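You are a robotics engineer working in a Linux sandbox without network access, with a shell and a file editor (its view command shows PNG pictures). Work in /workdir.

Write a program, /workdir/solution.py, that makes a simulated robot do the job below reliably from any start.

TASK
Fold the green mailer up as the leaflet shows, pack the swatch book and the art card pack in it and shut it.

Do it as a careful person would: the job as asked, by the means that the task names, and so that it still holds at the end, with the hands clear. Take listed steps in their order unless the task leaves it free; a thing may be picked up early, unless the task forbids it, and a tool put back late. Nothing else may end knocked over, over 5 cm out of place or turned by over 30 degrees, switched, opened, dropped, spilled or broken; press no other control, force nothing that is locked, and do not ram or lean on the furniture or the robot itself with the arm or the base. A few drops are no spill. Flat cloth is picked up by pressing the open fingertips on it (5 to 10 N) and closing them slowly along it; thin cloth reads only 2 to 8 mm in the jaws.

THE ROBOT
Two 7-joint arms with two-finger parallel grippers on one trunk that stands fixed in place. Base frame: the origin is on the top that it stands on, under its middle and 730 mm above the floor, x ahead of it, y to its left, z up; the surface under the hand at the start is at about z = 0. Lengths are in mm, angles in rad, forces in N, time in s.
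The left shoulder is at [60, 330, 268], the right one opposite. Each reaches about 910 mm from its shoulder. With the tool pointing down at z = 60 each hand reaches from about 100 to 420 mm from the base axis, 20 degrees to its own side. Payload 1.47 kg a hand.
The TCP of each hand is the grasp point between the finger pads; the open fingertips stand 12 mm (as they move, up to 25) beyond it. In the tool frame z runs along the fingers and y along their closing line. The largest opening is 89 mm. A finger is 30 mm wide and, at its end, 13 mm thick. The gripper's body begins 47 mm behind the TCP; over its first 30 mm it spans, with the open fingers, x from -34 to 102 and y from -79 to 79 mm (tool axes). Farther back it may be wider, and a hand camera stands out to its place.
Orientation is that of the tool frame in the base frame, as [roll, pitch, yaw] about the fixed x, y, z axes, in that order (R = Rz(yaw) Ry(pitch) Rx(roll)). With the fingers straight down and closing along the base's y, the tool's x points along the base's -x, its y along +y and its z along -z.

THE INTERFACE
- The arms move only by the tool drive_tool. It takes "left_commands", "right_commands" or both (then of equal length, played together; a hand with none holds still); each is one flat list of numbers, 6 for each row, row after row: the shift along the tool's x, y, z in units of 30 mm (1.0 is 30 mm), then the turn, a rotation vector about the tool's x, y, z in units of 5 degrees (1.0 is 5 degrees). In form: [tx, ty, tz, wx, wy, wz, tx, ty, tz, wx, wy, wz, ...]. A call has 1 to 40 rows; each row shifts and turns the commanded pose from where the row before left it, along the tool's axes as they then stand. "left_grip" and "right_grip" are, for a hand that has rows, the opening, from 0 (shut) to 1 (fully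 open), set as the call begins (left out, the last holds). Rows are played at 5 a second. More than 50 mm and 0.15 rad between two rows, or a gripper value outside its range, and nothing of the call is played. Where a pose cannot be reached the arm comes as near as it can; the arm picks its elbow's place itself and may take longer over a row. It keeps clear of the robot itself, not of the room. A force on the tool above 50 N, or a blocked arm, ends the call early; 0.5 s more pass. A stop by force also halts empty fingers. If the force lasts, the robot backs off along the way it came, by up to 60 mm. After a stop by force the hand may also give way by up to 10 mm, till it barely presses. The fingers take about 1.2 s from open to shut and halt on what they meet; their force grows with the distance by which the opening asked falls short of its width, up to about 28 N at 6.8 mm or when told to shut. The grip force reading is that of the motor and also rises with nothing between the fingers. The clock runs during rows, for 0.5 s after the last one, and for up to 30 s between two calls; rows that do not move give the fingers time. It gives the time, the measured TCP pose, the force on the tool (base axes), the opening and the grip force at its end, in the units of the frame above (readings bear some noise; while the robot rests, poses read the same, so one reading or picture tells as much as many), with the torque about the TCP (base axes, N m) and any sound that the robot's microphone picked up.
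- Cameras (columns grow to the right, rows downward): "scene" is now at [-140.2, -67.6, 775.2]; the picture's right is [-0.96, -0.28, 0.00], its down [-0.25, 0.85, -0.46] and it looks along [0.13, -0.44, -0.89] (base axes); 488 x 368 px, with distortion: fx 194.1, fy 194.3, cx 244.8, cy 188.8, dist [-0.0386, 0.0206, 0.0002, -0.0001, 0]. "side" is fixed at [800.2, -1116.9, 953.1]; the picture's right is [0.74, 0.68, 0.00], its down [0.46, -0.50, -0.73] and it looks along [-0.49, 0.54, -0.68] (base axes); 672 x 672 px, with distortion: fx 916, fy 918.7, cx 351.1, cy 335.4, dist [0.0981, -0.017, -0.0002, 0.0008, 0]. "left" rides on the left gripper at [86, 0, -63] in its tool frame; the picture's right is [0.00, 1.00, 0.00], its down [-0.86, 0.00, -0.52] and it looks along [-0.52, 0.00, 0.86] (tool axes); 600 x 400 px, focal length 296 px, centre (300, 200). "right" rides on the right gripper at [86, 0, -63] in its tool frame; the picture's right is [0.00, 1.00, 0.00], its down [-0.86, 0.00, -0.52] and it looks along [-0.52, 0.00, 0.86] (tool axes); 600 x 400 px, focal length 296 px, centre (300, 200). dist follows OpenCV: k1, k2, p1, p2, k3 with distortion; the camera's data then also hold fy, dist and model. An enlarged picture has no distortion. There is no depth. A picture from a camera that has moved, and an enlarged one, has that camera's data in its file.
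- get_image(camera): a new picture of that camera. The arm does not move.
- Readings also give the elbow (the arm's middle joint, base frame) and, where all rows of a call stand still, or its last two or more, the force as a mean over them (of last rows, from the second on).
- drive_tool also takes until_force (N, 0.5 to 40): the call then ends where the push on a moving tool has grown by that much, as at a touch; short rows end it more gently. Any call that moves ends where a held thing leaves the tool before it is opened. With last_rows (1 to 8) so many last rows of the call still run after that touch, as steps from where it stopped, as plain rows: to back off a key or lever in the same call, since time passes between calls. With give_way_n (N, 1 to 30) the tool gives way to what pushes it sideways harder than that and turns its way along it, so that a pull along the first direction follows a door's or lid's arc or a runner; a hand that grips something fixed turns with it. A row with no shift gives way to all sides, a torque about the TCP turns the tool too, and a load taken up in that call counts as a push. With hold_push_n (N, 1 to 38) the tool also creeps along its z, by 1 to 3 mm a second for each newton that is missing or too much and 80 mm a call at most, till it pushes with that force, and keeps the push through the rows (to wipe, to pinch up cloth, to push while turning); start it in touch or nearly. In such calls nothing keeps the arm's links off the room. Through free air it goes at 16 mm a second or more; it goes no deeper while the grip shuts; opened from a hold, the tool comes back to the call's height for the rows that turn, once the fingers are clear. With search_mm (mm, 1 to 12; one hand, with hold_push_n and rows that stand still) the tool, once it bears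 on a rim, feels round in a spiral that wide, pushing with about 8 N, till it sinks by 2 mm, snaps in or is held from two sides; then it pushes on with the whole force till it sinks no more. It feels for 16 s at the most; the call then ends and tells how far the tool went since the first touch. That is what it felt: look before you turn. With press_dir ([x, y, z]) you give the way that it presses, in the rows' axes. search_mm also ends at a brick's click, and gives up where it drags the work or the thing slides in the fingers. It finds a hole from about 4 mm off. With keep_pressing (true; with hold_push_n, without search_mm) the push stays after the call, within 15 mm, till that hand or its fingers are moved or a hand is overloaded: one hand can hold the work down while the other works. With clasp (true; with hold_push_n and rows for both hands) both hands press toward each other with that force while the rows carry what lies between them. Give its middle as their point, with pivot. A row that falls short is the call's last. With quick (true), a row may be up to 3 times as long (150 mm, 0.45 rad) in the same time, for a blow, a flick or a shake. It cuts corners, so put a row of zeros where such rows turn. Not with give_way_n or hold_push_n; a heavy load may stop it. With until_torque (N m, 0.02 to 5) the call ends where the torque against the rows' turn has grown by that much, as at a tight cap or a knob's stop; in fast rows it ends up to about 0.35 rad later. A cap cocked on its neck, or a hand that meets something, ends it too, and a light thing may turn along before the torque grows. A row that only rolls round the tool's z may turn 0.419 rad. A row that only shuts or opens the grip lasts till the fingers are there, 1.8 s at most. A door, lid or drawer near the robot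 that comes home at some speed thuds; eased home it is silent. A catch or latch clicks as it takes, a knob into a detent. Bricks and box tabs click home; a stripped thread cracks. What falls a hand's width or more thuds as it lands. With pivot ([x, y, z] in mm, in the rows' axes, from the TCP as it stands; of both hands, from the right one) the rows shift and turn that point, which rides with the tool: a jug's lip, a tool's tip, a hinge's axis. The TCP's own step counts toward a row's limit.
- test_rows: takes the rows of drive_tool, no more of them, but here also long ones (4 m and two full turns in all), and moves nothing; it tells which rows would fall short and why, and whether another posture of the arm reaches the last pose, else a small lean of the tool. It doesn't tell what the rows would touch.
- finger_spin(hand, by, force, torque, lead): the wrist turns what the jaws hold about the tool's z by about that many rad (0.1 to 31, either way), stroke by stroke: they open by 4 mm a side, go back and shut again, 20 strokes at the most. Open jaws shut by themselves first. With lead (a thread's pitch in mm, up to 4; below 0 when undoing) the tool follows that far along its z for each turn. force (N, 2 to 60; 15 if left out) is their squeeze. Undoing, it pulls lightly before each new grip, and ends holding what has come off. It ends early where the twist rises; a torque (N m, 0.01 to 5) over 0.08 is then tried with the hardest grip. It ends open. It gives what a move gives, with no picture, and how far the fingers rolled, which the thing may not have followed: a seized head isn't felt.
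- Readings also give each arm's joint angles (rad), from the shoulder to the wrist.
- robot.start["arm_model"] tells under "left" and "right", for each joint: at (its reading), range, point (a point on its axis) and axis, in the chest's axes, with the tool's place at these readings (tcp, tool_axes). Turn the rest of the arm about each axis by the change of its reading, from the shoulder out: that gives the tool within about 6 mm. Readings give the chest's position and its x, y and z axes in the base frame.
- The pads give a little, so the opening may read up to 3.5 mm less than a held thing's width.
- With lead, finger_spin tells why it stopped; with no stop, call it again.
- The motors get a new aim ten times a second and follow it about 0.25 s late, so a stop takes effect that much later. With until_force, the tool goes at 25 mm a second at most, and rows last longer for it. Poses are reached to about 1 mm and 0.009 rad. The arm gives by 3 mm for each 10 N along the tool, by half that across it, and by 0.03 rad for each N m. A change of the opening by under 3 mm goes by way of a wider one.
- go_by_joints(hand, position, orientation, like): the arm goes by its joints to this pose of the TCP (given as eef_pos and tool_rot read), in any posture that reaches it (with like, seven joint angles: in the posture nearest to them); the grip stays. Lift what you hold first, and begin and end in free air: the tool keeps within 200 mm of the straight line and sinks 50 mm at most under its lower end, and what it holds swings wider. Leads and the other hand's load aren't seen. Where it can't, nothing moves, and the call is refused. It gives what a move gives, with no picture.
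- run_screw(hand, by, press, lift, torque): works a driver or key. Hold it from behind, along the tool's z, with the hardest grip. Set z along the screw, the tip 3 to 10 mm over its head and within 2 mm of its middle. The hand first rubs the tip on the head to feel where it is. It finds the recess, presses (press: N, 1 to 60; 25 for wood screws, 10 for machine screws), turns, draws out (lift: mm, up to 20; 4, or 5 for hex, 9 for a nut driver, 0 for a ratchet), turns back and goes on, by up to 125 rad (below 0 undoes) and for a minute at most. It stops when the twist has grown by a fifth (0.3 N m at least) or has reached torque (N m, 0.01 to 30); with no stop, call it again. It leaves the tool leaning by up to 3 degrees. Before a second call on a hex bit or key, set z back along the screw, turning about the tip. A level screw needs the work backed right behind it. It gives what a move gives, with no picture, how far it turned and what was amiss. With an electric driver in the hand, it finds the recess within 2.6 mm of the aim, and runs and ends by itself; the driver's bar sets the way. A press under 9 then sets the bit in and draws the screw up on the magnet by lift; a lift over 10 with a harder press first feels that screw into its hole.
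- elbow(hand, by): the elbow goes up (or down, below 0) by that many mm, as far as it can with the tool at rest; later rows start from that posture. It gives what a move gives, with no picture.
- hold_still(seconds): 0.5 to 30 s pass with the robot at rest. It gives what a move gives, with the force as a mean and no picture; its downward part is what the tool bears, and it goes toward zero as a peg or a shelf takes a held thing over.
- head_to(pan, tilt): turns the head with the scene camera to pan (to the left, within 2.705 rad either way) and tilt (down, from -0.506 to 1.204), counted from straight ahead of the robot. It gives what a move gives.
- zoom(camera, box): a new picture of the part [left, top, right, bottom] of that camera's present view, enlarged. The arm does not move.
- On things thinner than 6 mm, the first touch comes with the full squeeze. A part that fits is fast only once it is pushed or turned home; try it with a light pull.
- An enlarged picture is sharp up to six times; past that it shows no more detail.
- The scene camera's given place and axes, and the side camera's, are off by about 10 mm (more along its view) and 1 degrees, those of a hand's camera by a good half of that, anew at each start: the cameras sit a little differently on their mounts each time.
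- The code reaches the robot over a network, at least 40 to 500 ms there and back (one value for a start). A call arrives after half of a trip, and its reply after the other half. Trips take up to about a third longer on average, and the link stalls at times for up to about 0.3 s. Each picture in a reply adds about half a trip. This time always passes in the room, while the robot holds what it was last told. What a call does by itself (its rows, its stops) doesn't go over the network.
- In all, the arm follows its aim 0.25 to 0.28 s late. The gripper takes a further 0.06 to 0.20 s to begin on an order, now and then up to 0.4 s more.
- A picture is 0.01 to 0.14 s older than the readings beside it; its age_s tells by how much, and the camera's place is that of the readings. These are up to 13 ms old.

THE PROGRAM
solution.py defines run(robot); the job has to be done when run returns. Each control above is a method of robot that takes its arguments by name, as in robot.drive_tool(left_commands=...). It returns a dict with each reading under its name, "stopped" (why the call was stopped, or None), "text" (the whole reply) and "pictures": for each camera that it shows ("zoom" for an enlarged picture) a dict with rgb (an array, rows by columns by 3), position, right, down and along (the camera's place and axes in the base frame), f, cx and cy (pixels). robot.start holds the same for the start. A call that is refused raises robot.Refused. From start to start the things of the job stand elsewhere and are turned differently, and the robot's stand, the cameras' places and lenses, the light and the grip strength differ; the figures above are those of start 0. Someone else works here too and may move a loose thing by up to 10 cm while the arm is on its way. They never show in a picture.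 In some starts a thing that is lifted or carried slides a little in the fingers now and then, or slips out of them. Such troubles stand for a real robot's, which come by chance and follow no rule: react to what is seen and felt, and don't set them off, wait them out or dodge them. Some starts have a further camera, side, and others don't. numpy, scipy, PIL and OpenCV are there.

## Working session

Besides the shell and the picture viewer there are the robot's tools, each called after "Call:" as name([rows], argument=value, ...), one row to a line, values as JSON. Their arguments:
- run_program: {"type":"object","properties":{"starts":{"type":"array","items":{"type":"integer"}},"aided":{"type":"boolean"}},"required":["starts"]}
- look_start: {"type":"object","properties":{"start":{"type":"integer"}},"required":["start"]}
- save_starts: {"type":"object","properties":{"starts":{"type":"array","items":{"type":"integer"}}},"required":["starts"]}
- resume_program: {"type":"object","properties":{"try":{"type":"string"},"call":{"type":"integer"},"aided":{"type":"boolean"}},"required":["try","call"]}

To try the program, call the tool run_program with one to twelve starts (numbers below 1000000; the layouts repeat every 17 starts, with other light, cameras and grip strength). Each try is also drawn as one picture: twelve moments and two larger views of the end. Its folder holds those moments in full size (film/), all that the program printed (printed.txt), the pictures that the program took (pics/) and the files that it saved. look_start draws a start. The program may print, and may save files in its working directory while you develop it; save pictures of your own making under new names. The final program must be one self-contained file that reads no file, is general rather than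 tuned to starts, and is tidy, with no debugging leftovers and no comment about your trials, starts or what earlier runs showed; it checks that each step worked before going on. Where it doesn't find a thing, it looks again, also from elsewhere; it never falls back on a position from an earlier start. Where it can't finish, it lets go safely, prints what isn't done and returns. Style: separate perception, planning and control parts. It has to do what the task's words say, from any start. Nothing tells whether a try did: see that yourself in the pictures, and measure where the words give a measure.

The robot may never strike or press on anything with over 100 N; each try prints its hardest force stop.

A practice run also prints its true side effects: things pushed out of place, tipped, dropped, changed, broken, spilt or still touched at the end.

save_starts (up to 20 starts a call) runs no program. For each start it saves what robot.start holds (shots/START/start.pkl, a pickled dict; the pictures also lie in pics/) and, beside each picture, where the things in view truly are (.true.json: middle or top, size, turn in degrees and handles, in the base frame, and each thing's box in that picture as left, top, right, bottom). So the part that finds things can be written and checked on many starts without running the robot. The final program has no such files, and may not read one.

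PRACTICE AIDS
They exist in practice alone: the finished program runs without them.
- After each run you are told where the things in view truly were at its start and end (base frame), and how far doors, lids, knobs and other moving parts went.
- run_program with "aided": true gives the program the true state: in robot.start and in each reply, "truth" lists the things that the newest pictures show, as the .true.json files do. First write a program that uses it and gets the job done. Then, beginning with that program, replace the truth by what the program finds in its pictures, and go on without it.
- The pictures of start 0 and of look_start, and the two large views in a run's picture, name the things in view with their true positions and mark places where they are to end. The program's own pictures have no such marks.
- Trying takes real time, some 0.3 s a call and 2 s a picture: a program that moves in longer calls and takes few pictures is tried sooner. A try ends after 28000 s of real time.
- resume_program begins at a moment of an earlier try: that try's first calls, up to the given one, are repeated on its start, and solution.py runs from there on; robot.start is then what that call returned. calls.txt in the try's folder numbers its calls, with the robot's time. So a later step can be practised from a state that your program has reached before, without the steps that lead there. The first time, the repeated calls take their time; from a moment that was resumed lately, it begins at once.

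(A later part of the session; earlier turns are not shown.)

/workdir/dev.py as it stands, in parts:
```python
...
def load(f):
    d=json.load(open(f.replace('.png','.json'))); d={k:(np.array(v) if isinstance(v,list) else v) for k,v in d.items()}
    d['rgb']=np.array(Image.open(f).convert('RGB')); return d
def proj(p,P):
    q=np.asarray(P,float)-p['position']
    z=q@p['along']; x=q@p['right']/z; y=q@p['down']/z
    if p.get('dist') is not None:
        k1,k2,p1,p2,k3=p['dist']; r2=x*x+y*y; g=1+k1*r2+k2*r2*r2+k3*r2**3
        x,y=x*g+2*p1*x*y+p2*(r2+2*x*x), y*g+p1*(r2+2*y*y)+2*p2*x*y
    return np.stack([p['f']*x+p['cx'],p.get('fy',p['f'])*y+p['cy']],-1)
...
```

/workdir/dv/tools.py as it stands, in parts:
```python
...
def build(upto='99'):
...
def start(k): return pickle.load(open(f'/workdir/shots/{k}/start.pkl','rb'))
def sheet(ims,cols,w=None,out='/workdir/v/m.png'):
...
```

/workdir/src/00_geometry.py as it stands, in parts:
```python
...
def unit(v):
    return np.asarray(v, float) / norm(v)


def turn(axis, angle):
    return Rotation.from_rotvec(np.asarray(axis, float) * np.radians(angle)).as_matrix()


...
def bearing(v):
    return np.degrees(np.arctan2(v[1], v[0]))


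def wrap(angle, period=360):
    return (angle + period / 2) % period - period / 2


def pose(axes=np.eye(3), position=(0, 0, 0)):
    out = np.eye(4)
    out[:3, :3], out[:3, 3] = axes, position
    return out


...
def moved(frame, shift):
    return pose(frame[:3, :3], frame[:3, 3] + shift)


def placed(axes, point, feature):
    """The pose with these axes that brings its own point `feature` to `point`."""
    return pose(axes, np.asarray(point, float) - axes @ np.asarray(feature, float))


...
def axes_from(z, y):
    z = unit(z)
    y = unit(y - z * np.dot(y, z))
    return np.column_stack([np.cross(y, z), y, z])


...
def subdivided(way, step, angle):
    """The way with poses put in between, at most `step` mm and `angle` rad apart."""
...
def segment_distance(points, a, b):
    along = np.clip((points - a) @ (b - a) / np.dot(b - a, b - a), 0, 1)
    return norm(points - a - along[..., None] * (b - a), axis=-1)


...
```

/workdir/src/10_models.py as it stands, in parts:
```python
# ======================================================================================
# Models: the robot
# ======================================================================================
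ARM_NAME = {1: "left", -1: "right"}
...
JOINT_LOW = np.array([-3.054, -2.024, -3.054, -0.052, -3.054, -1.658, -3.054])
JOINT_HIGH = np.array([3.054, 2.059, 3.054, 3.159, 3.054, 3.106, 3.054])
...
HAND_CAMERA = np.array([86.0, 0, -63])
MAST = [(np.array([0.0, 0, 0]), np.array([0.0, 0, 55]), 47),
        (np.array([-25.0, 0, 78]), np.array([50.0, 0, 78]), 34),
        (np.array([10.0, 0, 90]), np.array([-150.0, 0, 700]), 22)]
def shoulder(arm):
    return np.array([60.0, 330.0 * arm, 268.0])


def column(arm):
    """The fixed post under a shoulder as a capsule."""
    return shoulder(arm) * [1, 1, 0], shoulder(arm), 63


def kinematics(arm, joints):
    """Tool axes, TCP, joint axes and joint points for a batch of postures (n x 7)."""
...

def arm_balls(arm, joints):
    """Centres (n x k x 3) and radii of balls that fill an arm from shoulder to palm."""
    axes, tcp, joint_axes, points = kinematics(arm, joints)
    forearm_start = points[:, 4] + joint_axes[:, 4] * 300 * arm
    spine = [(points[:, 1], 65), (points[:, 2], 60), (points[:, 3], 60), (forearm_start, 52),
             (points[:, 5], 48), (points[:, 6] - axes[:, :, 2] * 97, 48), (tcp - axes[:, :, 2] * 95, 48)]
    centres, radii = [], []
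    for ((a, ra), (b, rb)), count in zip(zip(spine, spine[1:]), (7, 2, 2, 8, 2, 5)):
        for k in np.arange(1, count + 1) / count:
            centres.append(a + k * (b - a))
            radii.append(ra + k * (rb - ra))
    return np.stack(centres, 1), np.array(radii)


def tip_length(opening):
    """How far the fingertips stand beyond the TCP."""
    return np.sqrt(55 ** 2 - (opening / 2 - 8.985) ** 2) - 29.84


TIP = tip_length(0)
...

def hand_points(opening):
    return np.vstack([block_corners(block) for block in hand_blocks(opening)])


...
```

View /workdir/v/m.png

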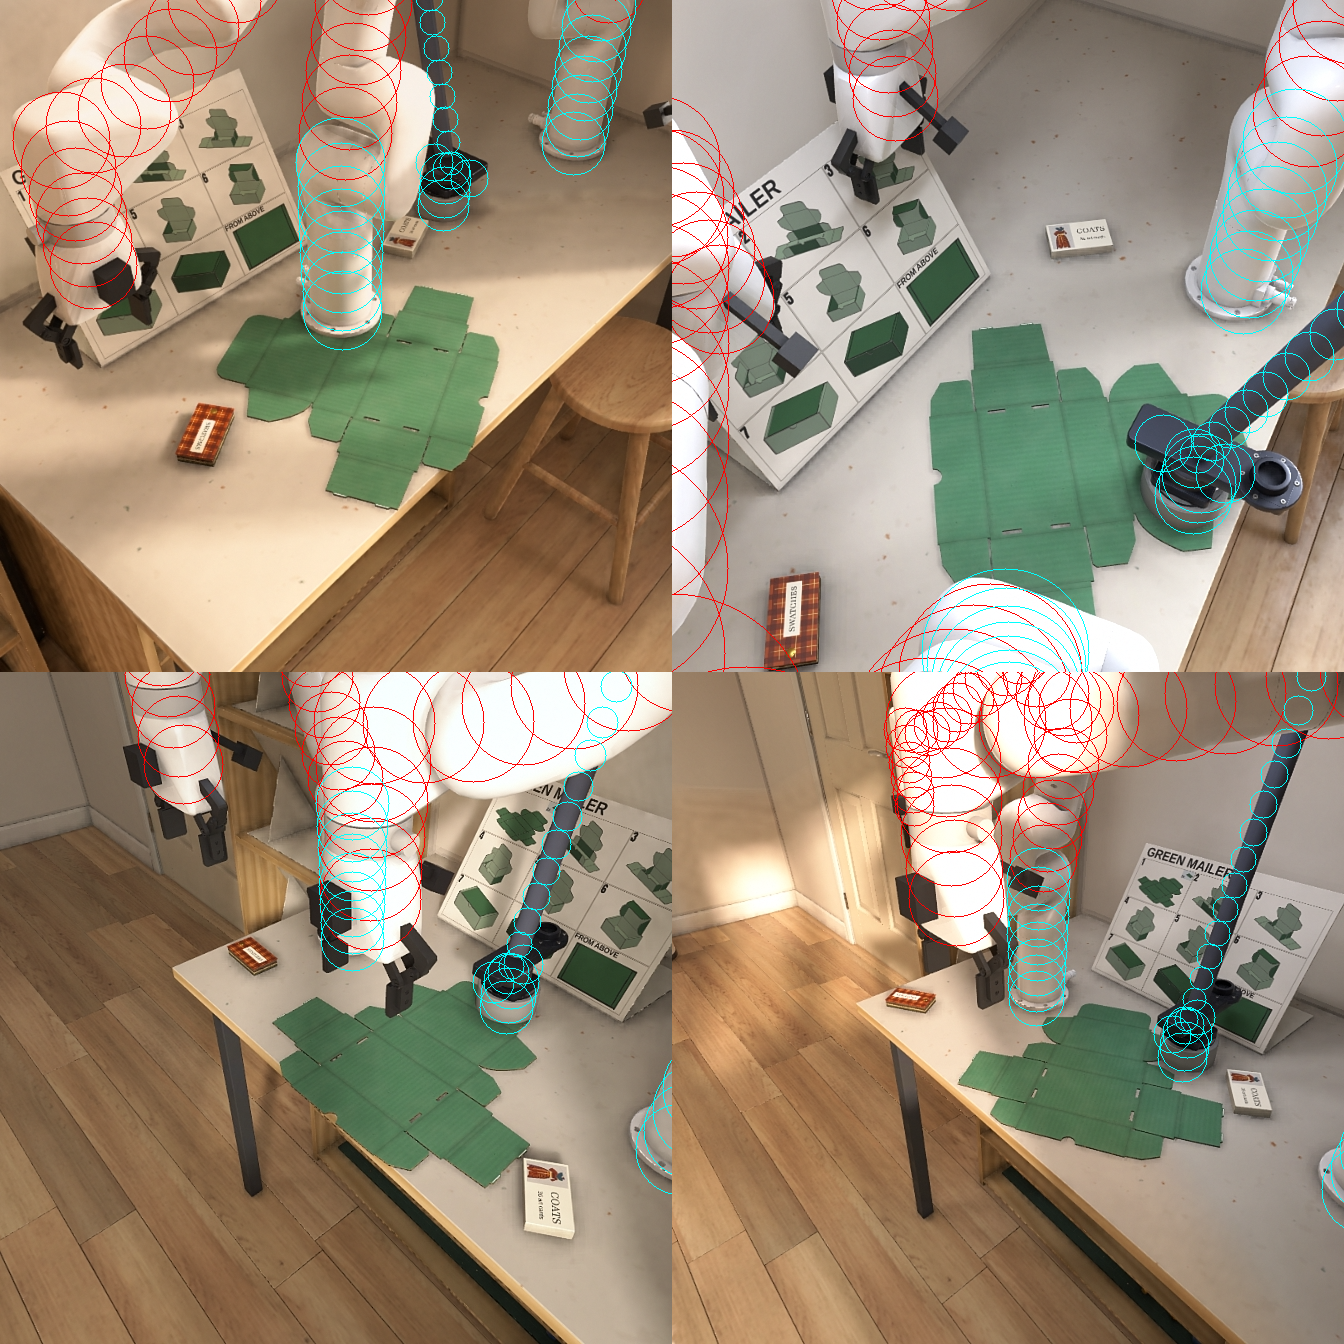

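```bash
cd /workdir; cat > t1.py <<'E'
from dv.tools import *
S=build(); from S import *
import dev, L
ims=[]
for k,cam in((0,'scene'),(15,'scene'),(0,'side'),(2,'side'),(13,'scene'),(15,'side')):
    s=start(k)
    if cam not in s['pictures']: print(k,'no'); continue
    pic=s['pictures'][cam]; pic={a:np.array(b) if isinstance(b,list) else b for a,b in pic.items()}; sc=672/pic['rgb'].shape[1]; im=cv2.resize(pic['rgb'],None,fx=sc,fy=sc)
    def ball(c,r,col):
        z=(c-pic['position'])@pic['along']; u=dev.proj(pic,c)*sc
        if z>50: cv2.circle(im,tuple(int(x) for x in u),int(sc*pic['f']*r/z),col,1)
    for arm in(1,-1):
        q=np.array([s[ARM_NAME[arm]+'_joint angles']]); R,p,A,P=kinematics(arm,q)
        C,Rr=arm_balls(arm,q)
        for c,r in zip(C[0][::2],Rr[::2]): ball(c,r,(120,120,120))
        for j in(1,3,5):
            ball(P[0,j]+A[0,j]*65,45,(255,0,0)); ball(P[0,j]-A[0,j]*65,45,(0,0,255))
    ims.append(im[:520])
sheet(ims,2)
E
python3 t1.py
```

```text
(no output)
```

View /workdir/v/m.png

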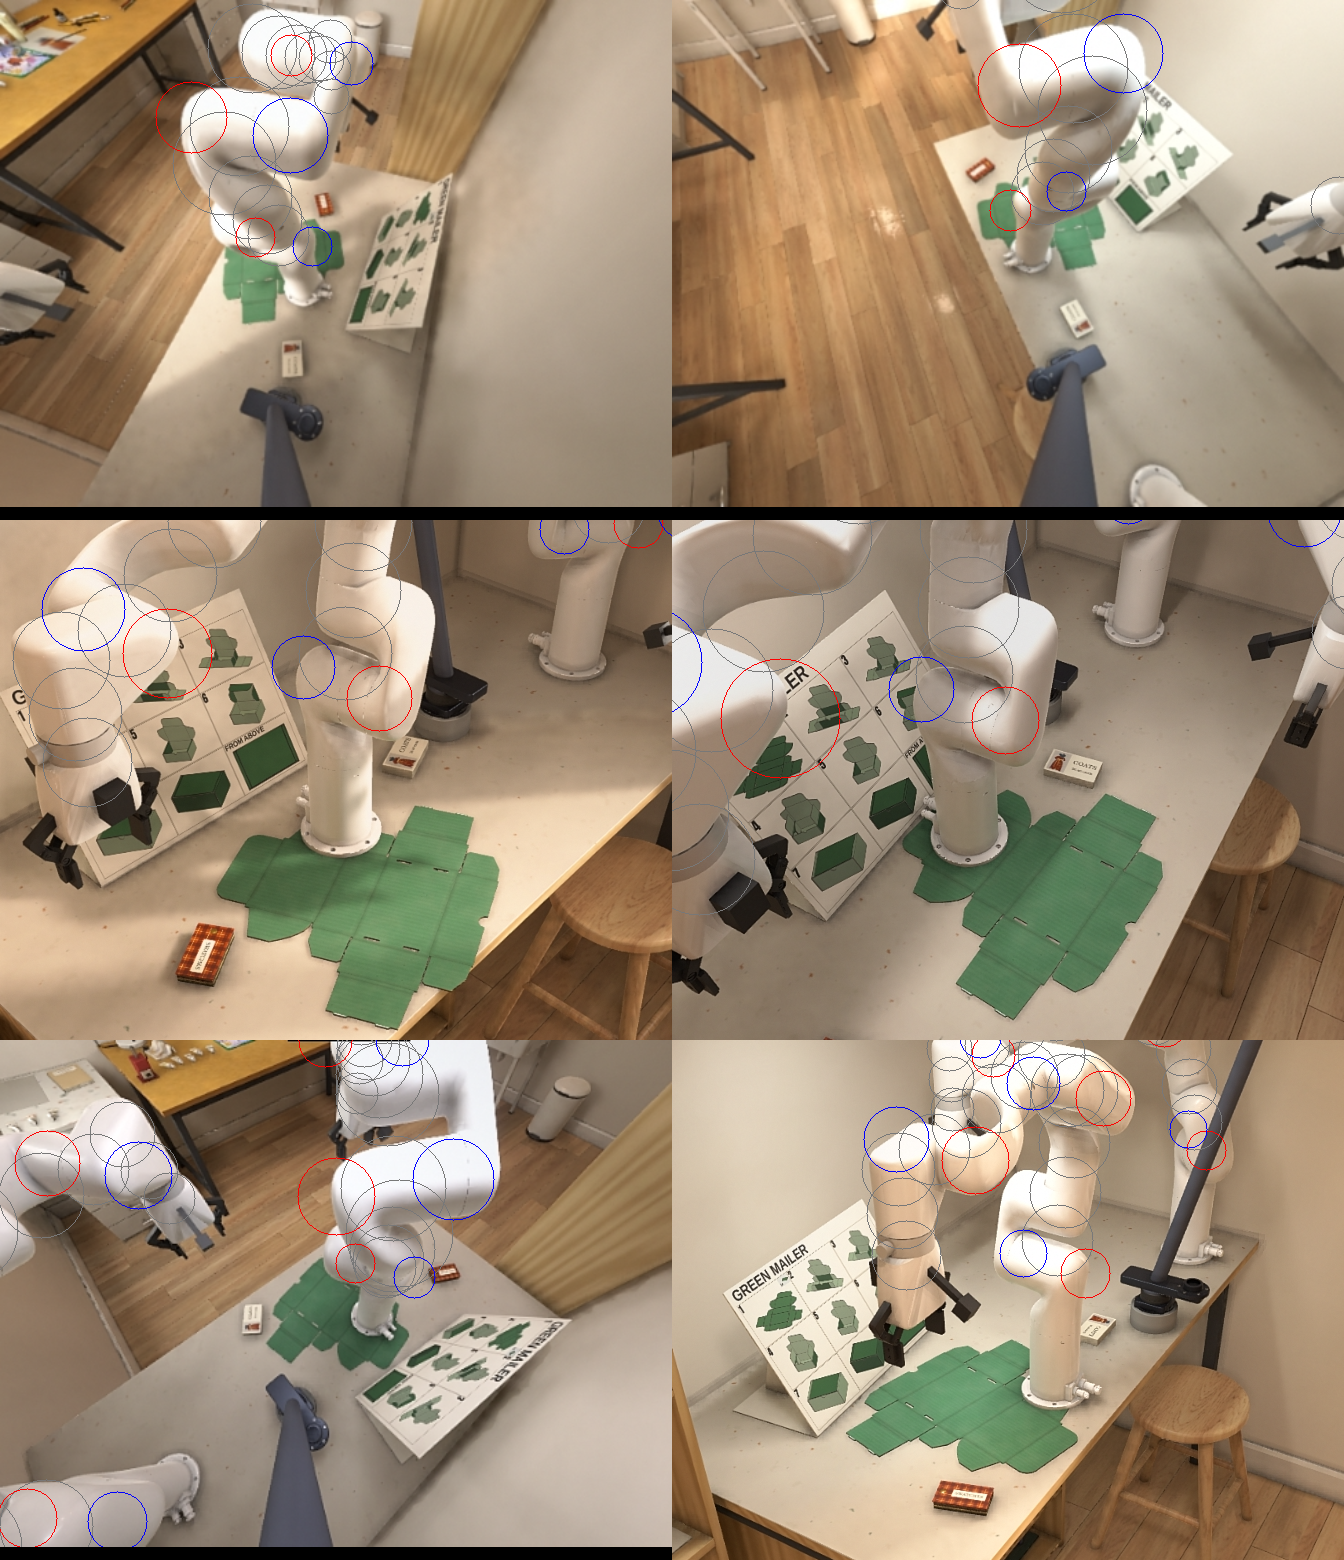

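```bash
cd /workdir; python3 - <<'E'
import re
s=open('src/10_models.py').read()
a=s.index('def arm_balls'); b=s.index('def tip_length')
s=s[:a]+'''def arm_balls(arm, joints):
    """Centres (n x k x 3) and radii of balls that fill an arm from shoulder to palm."""
    axes, tcp, joint_axes, points = kinematics(arm, joints)
    side, tool = -arm * joint_axes, axes[:, :, 2]
    forearm = points[:, 5] + side[:, 4] * -250
    spine = [(points[:, 1], 0, 0), (points[:, 1] + 75 * side[:, 1], 50, 1),
             (points[:, 1] + 130 * side[:, 2], 58, 2), (points[:, 2] - 80 * side[:, 2], 55, 2),
             (points[:, 3] + 50 * side[:, 3], 52, 2), (points[:, 3] - 70 * side[:, 3], 50, 3),
             (forearm - 50 * side[:, 3], 50, 3), (forearm + 90 * side[:, 4], 48, 2),
             (points[:, 5] - 70 * side[:, 5] - 70 * side[:, 4], 40, 3), (points[:, 5] - 60 * side[:, 5], 42, 2),
             (points[:, 5] + 35 * side[:, 5], 48, 2), (points[:, 6] - 100 * tool, 46, 2), (tcp - 105 * tool, 48, 4)]
    centres, radii = [], []
    for (a, _, _), (b, radius, count) in zip(spine, spine[1:]):
        centres += [a + k / count * (b - a) for k in range(1, count + 1)]
        radii += [radius] * count
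    return np.stack(centres, 1), np.array(radii, float)


'''+s[b:]
s=s.replace('np.array([-25.0, 0, 78]), np.array([50.0, 0, 78]), 34','np.array([-65.0, 0, 78]), np.array([52.0, 0, 78]), 34')
s=s.replace('points[:, 5] + side[:, 4] * -250','points[:, 5] - 250 * side[:, 4]')
open('src/10_models.py','w').write(s)
E
sed -i 's/for j in(1,3,5):/for j in():/; s/zip(C\[0\]\[::2\],Rr\[::2\]): ball(c,r,(120,120,120))/zip(C[0],Rr): ball(c,r,(255,0,0))/; s/((0,.scene.),(15,.scene.),(0,.side.),(2,.side.),(13,.scene.),(15,.side.))/((15,"scene"),(0,"side"),(13,"scene"),(15,"side"))/' t1.py; python3 t1.py
```

```text
(no output)
```

View /workdir/v/m.png

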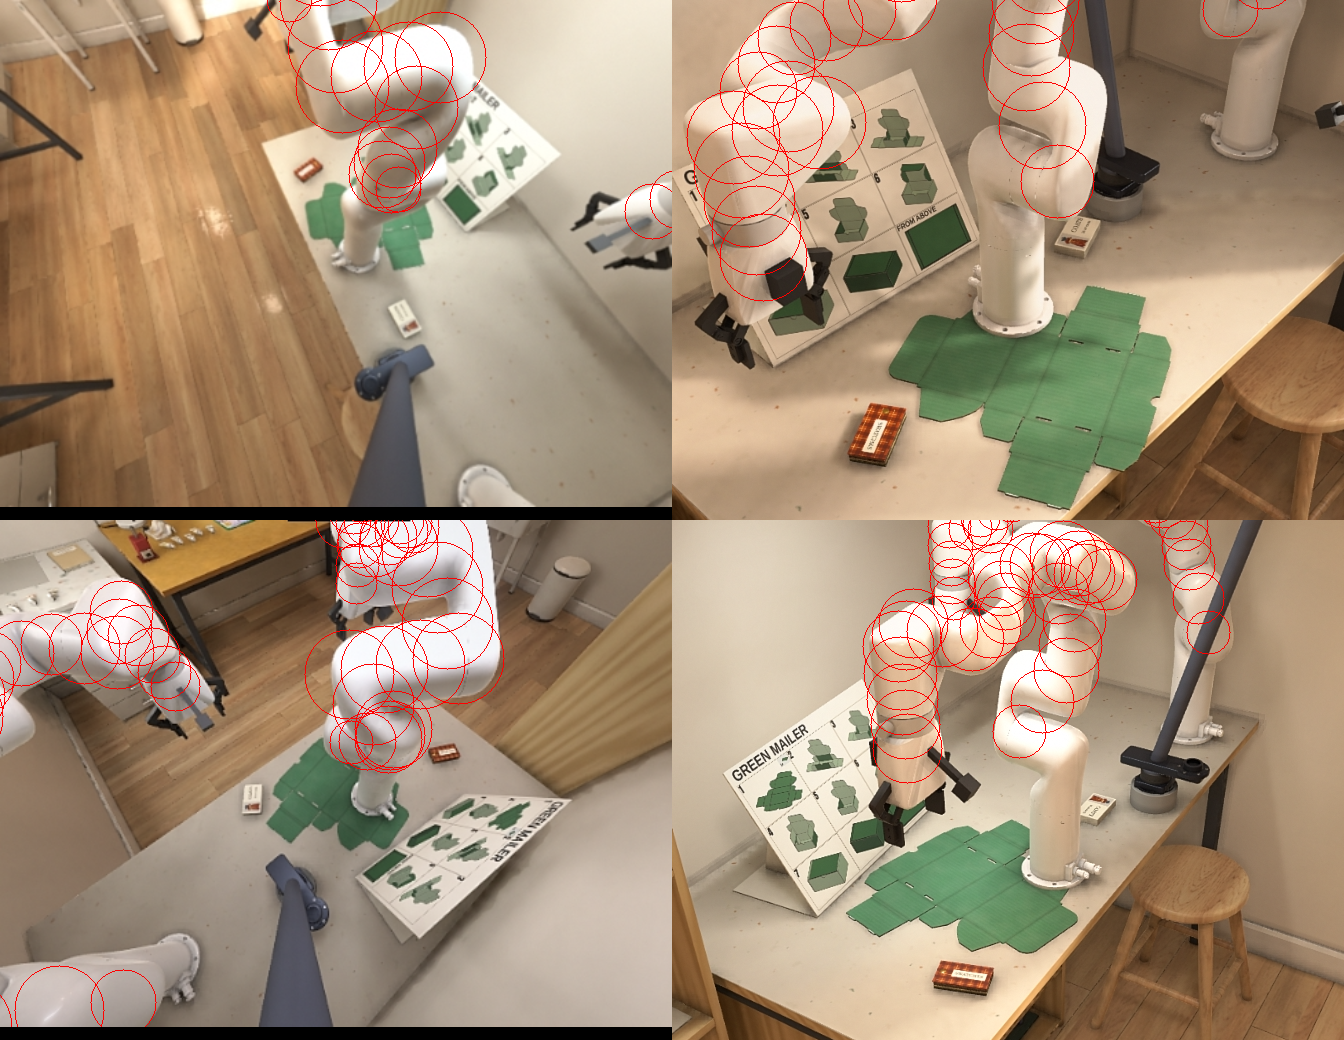

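```bash
cd /workdir; cat runs/*/printed.txt | grep -E "SHORT|SOUND|!!|STOP|reach|efused" | sed -E 's/[-0-9.]+/N/g; s/\[[^]]*\]/[]/g; s/ +/ /g' | cut -c1-230 | sort | uniq -c | sort -rn | head -24; python3 - <<'E'
import pickle
s=pickle.load(open('shots/0/start.pkl','rb')); print(list(s)); print(s['text'][:1500])
E
```

```text
      8 [] N every row is in reach
      5 Refused: it found no way there; nothing moved
      5  raise Refused(got[])
      4 !! N stopped in row N (right hand): the arm was blocked (upper arm on something outside); the commanded pose is now the measu
      4 !! N stopped in row N (left hand): the force on the tool passed its limit at N N (the readings are from after the stop); the
      2 [] N left hand would fall short: row N (row N: the arm would meet the robot's body; short by N mm and N rad; another posture of the arm reaches the last pose)
      2 SOUND heard: click, click
      2 SHORT right hand out of reach, approached as far as the arm can: row N (row N: the arm would meet the other arm; short by N mm and N rad)
      2 SHORT left hand out of reach, approached as far as the arm can: row N (row N: the arm would meet the robot's body; short by N mm and N rad)
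      2 N left hand would fall short: row N (row N: the arm would meet the other arm; short by N mm and N rad; no clear posture reaches the last pose from here; it does with the tool turned by [] rad about the base axes)
      2 !! N stopped in row N (right hand): the force on the tool passed its limit at N N (the readings are from after the stop); th
      2 !! N stopped in row N (right hand): the arm was blocked (upper arm on something outside); the commanded pose is now the meas
      2 !! N stopped in row N (left hand): the force on the tool passed its limit at N N (the readings are from after the stop); th
      1 {'stopped': None, 'text': 'every row is in reach', 'every row is in reach': '', 'pictures': {}}
      1 STOP r [] F [] w N ey N stopped in row N (right hand): the force on the tool passed its limit at N N (the readings are from after the stop)
      1 STOP r [] F [] w N ey N stopped in row N (right hand): the arm was blocked (upper arm on something outside)
      1 STOP r [] F [] w N ey N stopped in row N (right hand): the arm was blocked (forearm on something outside)
      1 STOP r [] F [] w N ey N 
      1 STOP l [] F [] w N ey N stopped in row N (left hand): the held thing left the tool
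      1 STOP l [] F [] w N ey N stopped in row N (left hand): the force on the tool passed its limit at N N (the readings are from after the stop)
      1 SHORT right hand out of reach, approached as far as the arm can: row N (row N: the arm would meet the robot's body; short by N mm and N rad)
      1 SHORT right hand out of reach, approached as far as the arm can: row N (row N: joint N at its end (N is at the shoulder); short by N mm and N rad)
      1 !! N stopped in row N (right hand): the arm was blocked (forearm on something outside); the commanded pose is now the measure
      1 !! N stopped in row N (left hand): the arm was blocked (arm near the robot's body); the commanded pose is now the measured on
['stopped', 'text', 'time_s', 'left_eef_pos', 'left_tool_rot', 'left_ft_force', 'left_moment', 'left_width', 'left_finger_force', 'left_joint angles', 'left_elbow', 'right_eef_pos', 'right_tool_rot', 'right_ft_force', 'right_moment', 'right_width', 'right_finger_force', 'right_joint angles', 'right_elbow', 'chest position', 'chest axes', 'head pan, tilt', 'pictures', 'arm_model']
time_s: 0.0
left_eef_pos: [460.0, -52.0, 254.7]
left_tool_rot: [-3.142, 0.0, 3.141]
left_ft_force: [-0.6, -0.9, -1.0]
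left_moment: [0.03, -0.01, 0.03]
left_width: 88.9
left_finger_force: 0.0
left_joint angles: [0.693, 0.267, 0.08, 1.628, -0.023, 1.248, -2.365]
left_elbow: [153.5, 244.0, 539.7]
right_eef_pos: [68.2, -730.4, 234.6]
right_tool_rot: [-3.142, 0.0, -3.141]
right_ft_force: [-0.4, 0.6, -0.4]
right_moment: [-0.02, -0.02, -0.02]
right_width: 88.9
right_finger_force: 0.1
right_joint angles: [-1.471, -0.234, -0.073, 2.267, -0.019, 1.108, 1.607]
right_elbow: [54.6, -313.7, 566.5]
chest position: [-0.1, -0.0, 268.2]
chest axes: [[1.0, -0.0002, 0.0], [0.0002, 1.0, 0.0], [0.0, 0.0, 1.0]]
head pan, tilt: [-1.286, 1.094]
```

```bash
cd /workdir; df -h . | tail -1; du -sh runs; python3 - <<'E'
s=open('src/10_models.py').read()
a=s.index('def hand_points'); b=s.index('# ======================================================================================\n# Models: the mailer')
s=s[:a]+'''def hand_balls(axes, tcp, opening):
    """Centres (n x k x 3) and radii of balls that fill the gripper at n poses."""
    t, o = tip_length(opening), opening / 2
    balls = [(0, 0, -75, 42), (-40, 0, -100, 24), (55, 0, -105, 20), (89, 0, -75, 28)]
    for side in (1, -1):
        balls += [(0, side * (o + 3), t - 14, 15), (0, side * (o + 8), t - 45, 18), (0, side * 62, -62, 24)]
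    balls = np.array(balls)
    return balls[:, :3] @ axes.transpose(0, 2, 1) + tcp[:, None], balls[:, 3]


'''+s[b:]
open('src/10_models.py','w').write(s)
E
cat > src/30_postures.py <<'E'
# ======================================================================================
# Planning: postures and free motion
# ======================================================================================

AMPLE = 30.0


@dataclass
class Room:
    """What one arm has to keep clear of, and how wide its own fingers stand."""
    other_centres: np.ndarray
    other_radii: np.ndarray
    things: np.ndarray
    opening: float


@dataclass
class Transfer:
    """Rows out of the present place, a move by joints to entry[0], then rows along entry."""
    margin: float
    exit: list
    joints: np.ndarray
    entry: list


def converge(arm, joints, target, steps):
    """Least joint motion toward a pose, as the arm makes it; also the mm that remain."""
    for _ in range(steps):
        axes, tcp, joint_axes, points = kinematics(arm, joints)
        spin = Rotation.from_matrix(target[:3, :3] @ axes.transpose(0, 2, 1)).as_rotvec()
        error = np.hstack([(target[:3, 3] - tcp) / 1000, spin])[..., None]
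        effect = np.concatenate([np.cross(joint_axes, tcp[:, None] - points) / 1000, joint_axes], 2)
        step = (effect @ np.linalg.solve(effect.transpose(0, 2, 1) @ effect + 1e-6 * np.eye(6), error))[..., 0]
        joints = joints + step * np.minimum(1, 0.5 / (np.abs(step).max(1, keepdims=True) + 1e-9))
    return joints, 1000 * norm(error[:, :3, 0], axis=1) + 100 * norm(error[:, 3:, 0], axis=1)


def postures(arm, target):
    """A spread of the postures in which the arm reaches a pose."""
    toward = -arm * np.radians(bearing(target[:3, 3] - 200 * target[:3, 2] - shoulder(arm)))
    seeds = [(toward - swivel, lean, swivel, 2.0, 0, 1.1, roll)
             for swivel, lean, roll in product(np.linspace(-1.5, 1.5, 9), (-0.4, 0.4), (-2.1, 0, 2.1))]
    joints, left = converge(arm, np.array(seeds), target, 16)
    joints[:, 0::2] = wrap(joints[:, 0::2], 2 * np.pi)
    usable = (left < 1) & (joints > JOINT_LOW + 0.05).all(1) & (joints < JOINT_HIGH - 0.05).all(1)
    joints = joints[usable & (joints[:, 3] < 2.9) & (joints[:, 5] > 0.05)]
    return joints[np.unique(np.round(joints / 0.2), axis=0, return_index=True)[1]]


def track(arm, joints, way):
    """The postures (poses x starts x 7) that rows along a way lead through, and their worst miss."""
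    passed, miss = [], np.zeros(len(joints))
    for target in subdivided(way, 35, 0.15):
        joints, left = converge(arm, joints, target, 2)
        passed.append(joints)
        miss = np.maximum(miss, left)
    return np.array(passed), miss


def ball_gap(centres, radii, others, other_radii):
    flat = centres.reshape(-1, 3)
    squared = (flat ** 2).sum(1)[:, None] + (others ** 2).sum(1) - 2 * flat @ others.T
    gaps = (np.sqrt(np.maximum(squared, 0)) - other_radii).min(1)
    return (gaps.reshape(centres.shape[:2]) - radii).min(1)


def capsule_gap(centres, radii, capsules):
    return np.min([(segment_distance(centres, a, b) - radius - radii).min(1) for a, b, radius in capsules], 0)


def stand_gap(centres, radii):
    """Gap to the space before and behind the robot where a leaflet or a wall may stand."""
    x, z = centres[..., 0], centres[..., 2]
    before = np.minimum(0.8 * (365 + 0.73 * z - x), 590 - x)
    behind = np.minimum(0.8 * (100 + 0.73 * z + x), 300 + x)
    return (np.minimum(before, behind) - radii).min(1)


def arm_margin(arm, joints, room):
    """By how many mm each posture keeps the arm, without its hand, within bounds."""
    _, tcp, _, points = kinematics(arm, joints)
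    centres, radii = arm_balls(arm, joints)
    ahead, aside, up = (points[:, 3] * [1, arm, 1]).T
    return np.min([
        np.hypot(np.maximum(ahead + 70, 0), np.maximum(480 - aside, 0)) - 130,
        np.maximum(440, arm * tcp[:, 1] - 130) - aside, ahead + 110, up - 380,
        300 * np.minimum(joints - JOINT_LOW, JOINT_HIGH - joints).min(1), 200 * joints[:, 5],
        capsule_gap(centres, radii, MAST), capsule_gap(centres[:, -10:], radii[-10:], [column(-arm)]),
        stand_gap(centres, radii) + 10,
        ball_gap(centres[:, :-2], radii[:-2], room.other_centres, room.other_radii)], 0)


def hand_margin(axes, tcp, room):
    """By how many mm the hand clears everything in passing."""
    centres, radii = hand_balls(axes, tcp, room.opening)
    return np.min([capsule_gap(centres, radii, MAST + [column(1), column(-1)]), stand_gap(centres, radii),
                   (centres[..., 2] - radii).min(1) - 25, ball_gap(centres, radii, room.things, 0),
                   ball_gap(centres, radii, room.other_centres, room.other_radii)], 0)


def way_margin(arm, joints, way, room):
    """The least arm margin along a way for each starting posture, and the postures at its end."""
    passed, miss = track(arm, joints, way)
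    margin = arm_margin(arm, passed.reshape(-1, 7), room).reshape(passed.shape[:2]).min(0)
    return np.where(miss < 12, margin, -1000), passed[-1]


def passing_margin(way, room):
    poses = np.array(subdivided(way, 30, 0.2))
    return hand_margin(poses[:, :3, :3], poses[:, :3, 3], room).min()


def swing_margin(arm, start, ends, room):
    """The least margin of arm and hand on a move by joints from one posture to each of several."""
    parts = np.linspace(0, 1, 13)[1:-1, None, None]
    joints = (start + parts * (ends - start)).reshape(-1, 7)
    axes, tcp = kinematics(arm, joints)[:2]
    margin = np.minimum(arm_margin(arm, joints, room) + 10, hand_margin(axes, tcp, room) - 10)
    first, last = kinematics(arm, start[None])[1], kinematics(arm, ends)[1]
    tcp = tcp.reshape(len(parts), -1, 3)
    astray = 170 - norm(tcp - (first + parts * (last - first)), axis=2)
    sunk = tcp[..., 2] - np.minimum(first[:, 2], last[:, 2]) + 45
    return np.min([margin.reshape(astray.shape), astray, 2 * sunk], 0).min(0)


def drawn_out(arm, tool, radius):
    """The pose moved away from the arm's own shoulder to at least this radius."""
    out = (tool[:3, 3] - shoulder(arm)) * [1, 1, 0]
    return moved(tool, out * max(0, radius / norm(out) - 1))


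def raised(tool, height):
    return moved(tool, Z * max(0, height - tool[2, 3]))


def upright(tool):
    axis = np.cross(tool[:3, 2], -Z)
    angle = np.degrees(np.arctan2(norm(axis), -tool[2, 2]))
    return pose(turn(axis / max(norm(axis), 1e-9), angle) @ tool[:3, :3], tool[:3, 3])


def side_ways(arm, tool, height):
    """Short ways from a pose out into free air, the plainest first."""
    over = raised(tool, height)
    wide = drawn_out(arm, over, 320)
    homeward = moved(wide, 0.6 * (np.array([330, 170 * arm, max(height, 200)]) - wide[:3, 3]))
    return [[over], [over, wide], [over, upright(wide)], [over, homeward], [over, upright(homeward)],
            [moved(over, 80 * Z)], [moved(over, 80 * Z), raised(homeward, over[2, 3] + 80)]]


def plan_transfer(arm, joints, tool, way, room, height=0, quick=False):
    """The clearest transfer to the start of a way, in a posture that also suits the way itself."""
    best = Transfer(-np.inf, [], joints, [])
    exits = [([], joints, np.inf)]
    for out in side_ways(arm, tool, tool[2, 3] + 40)[:0 if quick else None]:
        margin, after = way_margin(arm, joints[None], [tool] + out, room)
        exits.append((out, after[0], min(margin[0], passing_margin(out, room)) + 10))
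    for rank, entry in enumerate(side_ways(arm, way[0], height)[:3 if quick else None]):
        entry = entry[::-1]
        ends = postures(arm, entry[0])
        limit = passing_margin(entry, room) + 10
        if not len(ends) or limit < best.margin:
            continue
        own = np.minimum(way_margin(arm, ends, entry + way, room)[0], min(limit, AMPLE + 15))
        keep = np.argsort(-own)[:14]
        ends, own = ends[keep], own[keep]
        for order, (out, start, out_margin) in enumerate(exits):
            if min(own[0], out_margin) < best.margin:
                continue
            margin = np.minimum(np.minimum(own, out_margin), swing_margin(arm, start, ends, room))
            cost = 2 * np.abs(ends[:, 2]) + np.abs(ends - start).max(1) + 0.5 * (rank + order)
            k = np.argmax(margin - cost)
            if margin[k] - cost[k] > best.margin:
                best = Transfer(margin[k] - cost[k], out, ends[k], entry + way[:1])
            if best.margin > min(own[0], AMPLE) - 8:
                break
        if best.margin > AMPLE - 12:
            break
    return best


def looking_poses(camera, target):
    """Tool poses that hold the hand camera at a place with a target in its clear view."""
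    view = unit(np.subtract(target, camera))
    level = unit(np.cross(Z, view))
    return [placed(axes_from(turn(y, 22) @ view, y), camera, HAND_CAMERA) for y in (-level, level)]


def perch(arm):
    """Where an idle hand waits: beside the work, with its camera on it."""
    return looking_poses((335, 215 * arm, 290), (215, 10 * arm, 40))[0]


E
cat > t1.py <<'E'
from dv.tools import *
S=build(); from S import *
for arm in(1,-1): print(perch(arm))
def room(arm,q,things=None,op=89):
    c,r=arm_balls(-arm,q[None]); ax,p=kinematics(-arm,q[None])[:2]; c2,r2=hand_balls(ax,p,89)
    return Room(np.vstack([c[0],c2[0]]),np.r_[r,r2],np.array([[0,0,-500.]]) if things is None else things,op)
for k in(0,5,6,13,15):
    s=start(k); Q={a:np.array(s[ARM_NAME[a]+'_joint angles']) for a in(1,-1)}
    for arm in sorted((1,-1),key=lambda a:abs(s[ARM_NAME[a]+'_eef_pos'][1])):
        ax,p=kinematics(arm,Q[arm][None])[:2]; t=time.time()
        T=plan_transfer(arm,Q[arm],pose(ax[0],p[0]),[perch(arm)],room(arm,Q[-arm])); print(k,arm,round(T.margin,1),len(T.exit),len(T.entry),T.joints,'%.2fs'%(time.time()-t)); Q[arm]=T.joints
E
python3 t1.py
```

```text
/dev/vda        252G  2.4G   79G   3% /
888M	runs
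[[ -0.21  -0.86  -0.46 324.02]
 [ -0.36   0.51  -0.79 196.25]
 [  0.91   0.    -0.41 185.63]
 [  0.     0.     0.     1.  ]]
[[  -0.21    0.86   -0.46  324.02]
 [   0.36    0.51    0.79 -196.25]
 [   0.91   -0.     -0.41  185.63]
 [   0.      0.      0.      1.  ]]
0 1 39.3 0 2 [-1.83 -0.36  1.6   2.39  0.93  1.88 -2.81] 0.10s
0 -1 28.1 0 2 [-1.83 -0.36  1.6   2.39  0.93  1.88 -2.81] 0.13s
5 -1 39.5 0 2 [-1.83 -0.36  1.6   2.39  0.93  1.88 -2.81] 0.11s
5 1 -22.8 0 3 [-1.15  0.13  1.04  2.37  0.74  1.55 -2.54] 0.40s
6 1 44.1 0 2 [-0.17  0.01  0.    2.43  0.78  1.63 -2.62] 0.09s
6 -1 -26.5 0 3 [-0.27  0.07  0.14  2.36  0.8   1.61 -2.59] 0.43s
13 1 42.0 0 2 [-0.17  0.01  0.    2.43  0.78  1.63 -2.62] 0.12s
13 -1 37.6 2 2 [-0.17  0.01  0.    2.43  0.78  1.63 -2.62] 0.16s
15 -1 39.3 0 2 [-1.83 -0.36  1.6   2.39  0.93  1.88 -2.81] 0.11s
15 1 24.6 0 2 [-1.83 -0.36  1.6   2.39  0.93  1.88 -2.81] 0.13s
```

```bash
cd /workdir; sed -i 's/min(limit, AMPLE + 15))/min(limit, AMPLE))/' src/30_postures.py; cat >> t1.py <<'E'
s=start(6); Q={a:np.array(s[ARM_NAME[a]+'_joint angles']) for a in(1,-1)}; arm=-1; rm=room(arm,np.array([-0.17,0.01,0.,2.43,0.78,1.63,-2.62]))
e=np.array([-0.17,0.01,0.,2.43,0.78,1.63,-2.62]); print(Q[arm]); J=Q[arm]+np.linspace(0,1,8)[:,None]*(e-Q[arm]); ax,p=kinematics(arm,J)[:2]
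print(arm_margin(arm,J,rm),hand_margin(ax,p,rm)); print(p)
E
python3 t1.py | tail -21
```

```text
 [   0.      0.      0.      1.  ]]
0 1 24.4 0 2 [-1.84 -0.58  1.55  2.37  1.01  2.05 -2.91] 0.21s
0 -1 22.4 0 2 [-1.83 -0.36  1.6   2.39  0.93  1.88 -2.81] 0.24s
5 -1 29.2 0 2 [-0.17  0.01  0.    2.43  0.78  1.63 -2.62] 0.12s
5 1 -22.7 0 3 [-1.41  0.23  1.31  2.39  0.68  1.48 -2.47] 0.45s
6 1 29.1 0 2 [-0.17  0.01  0.    2.43  0.78  1.63 -2.62] 0.11s
6 -1 -26.5 0 3 [-0.27  0.07  0.14  2.36  0.8   1.61 -2.59] 0.44s
13 1 29.1 0 2 [-0.17  0.01  0.    2.43  0.78  1.63 -2.62] 0.12s
13 -1 22.6 2 2 [-0.17  0.01  0.    2.43  0.78  1.63 -2.62] 0.19s
15 -1 24.4 0 2 [-1.84 -0.58  1.55  2.37  1.01  2.05 -2.91] 0.14s
15 1 22.4 0 2 [-1.83 -0.36  1.6   2.39  0.93  1.88 -2.81] 0.14s
[ 1.3  -0.71 -0.74  2.17 -0.45  1.54 -2.43]
[-54.82 -31.86 -28.35  -4.23  26.81  56.94  82.62  74.54] [134.22 150.89 162.1  149.43 130.74 111.52  92.09  66.32]
[[ 391.79 -247.03  329.49]
 [ 363.39 -247.34  313.18]
 [ 340.35 -242.65  290.62]
 [ 322.98 -234.71  265.09]
 [ 311.75 -224.68  239.69]
 [ 307.59 -213.67  217.08]
 [ 311.81 -203.39  199.17]
 [ 325.41 -196.55  186.97]]
```

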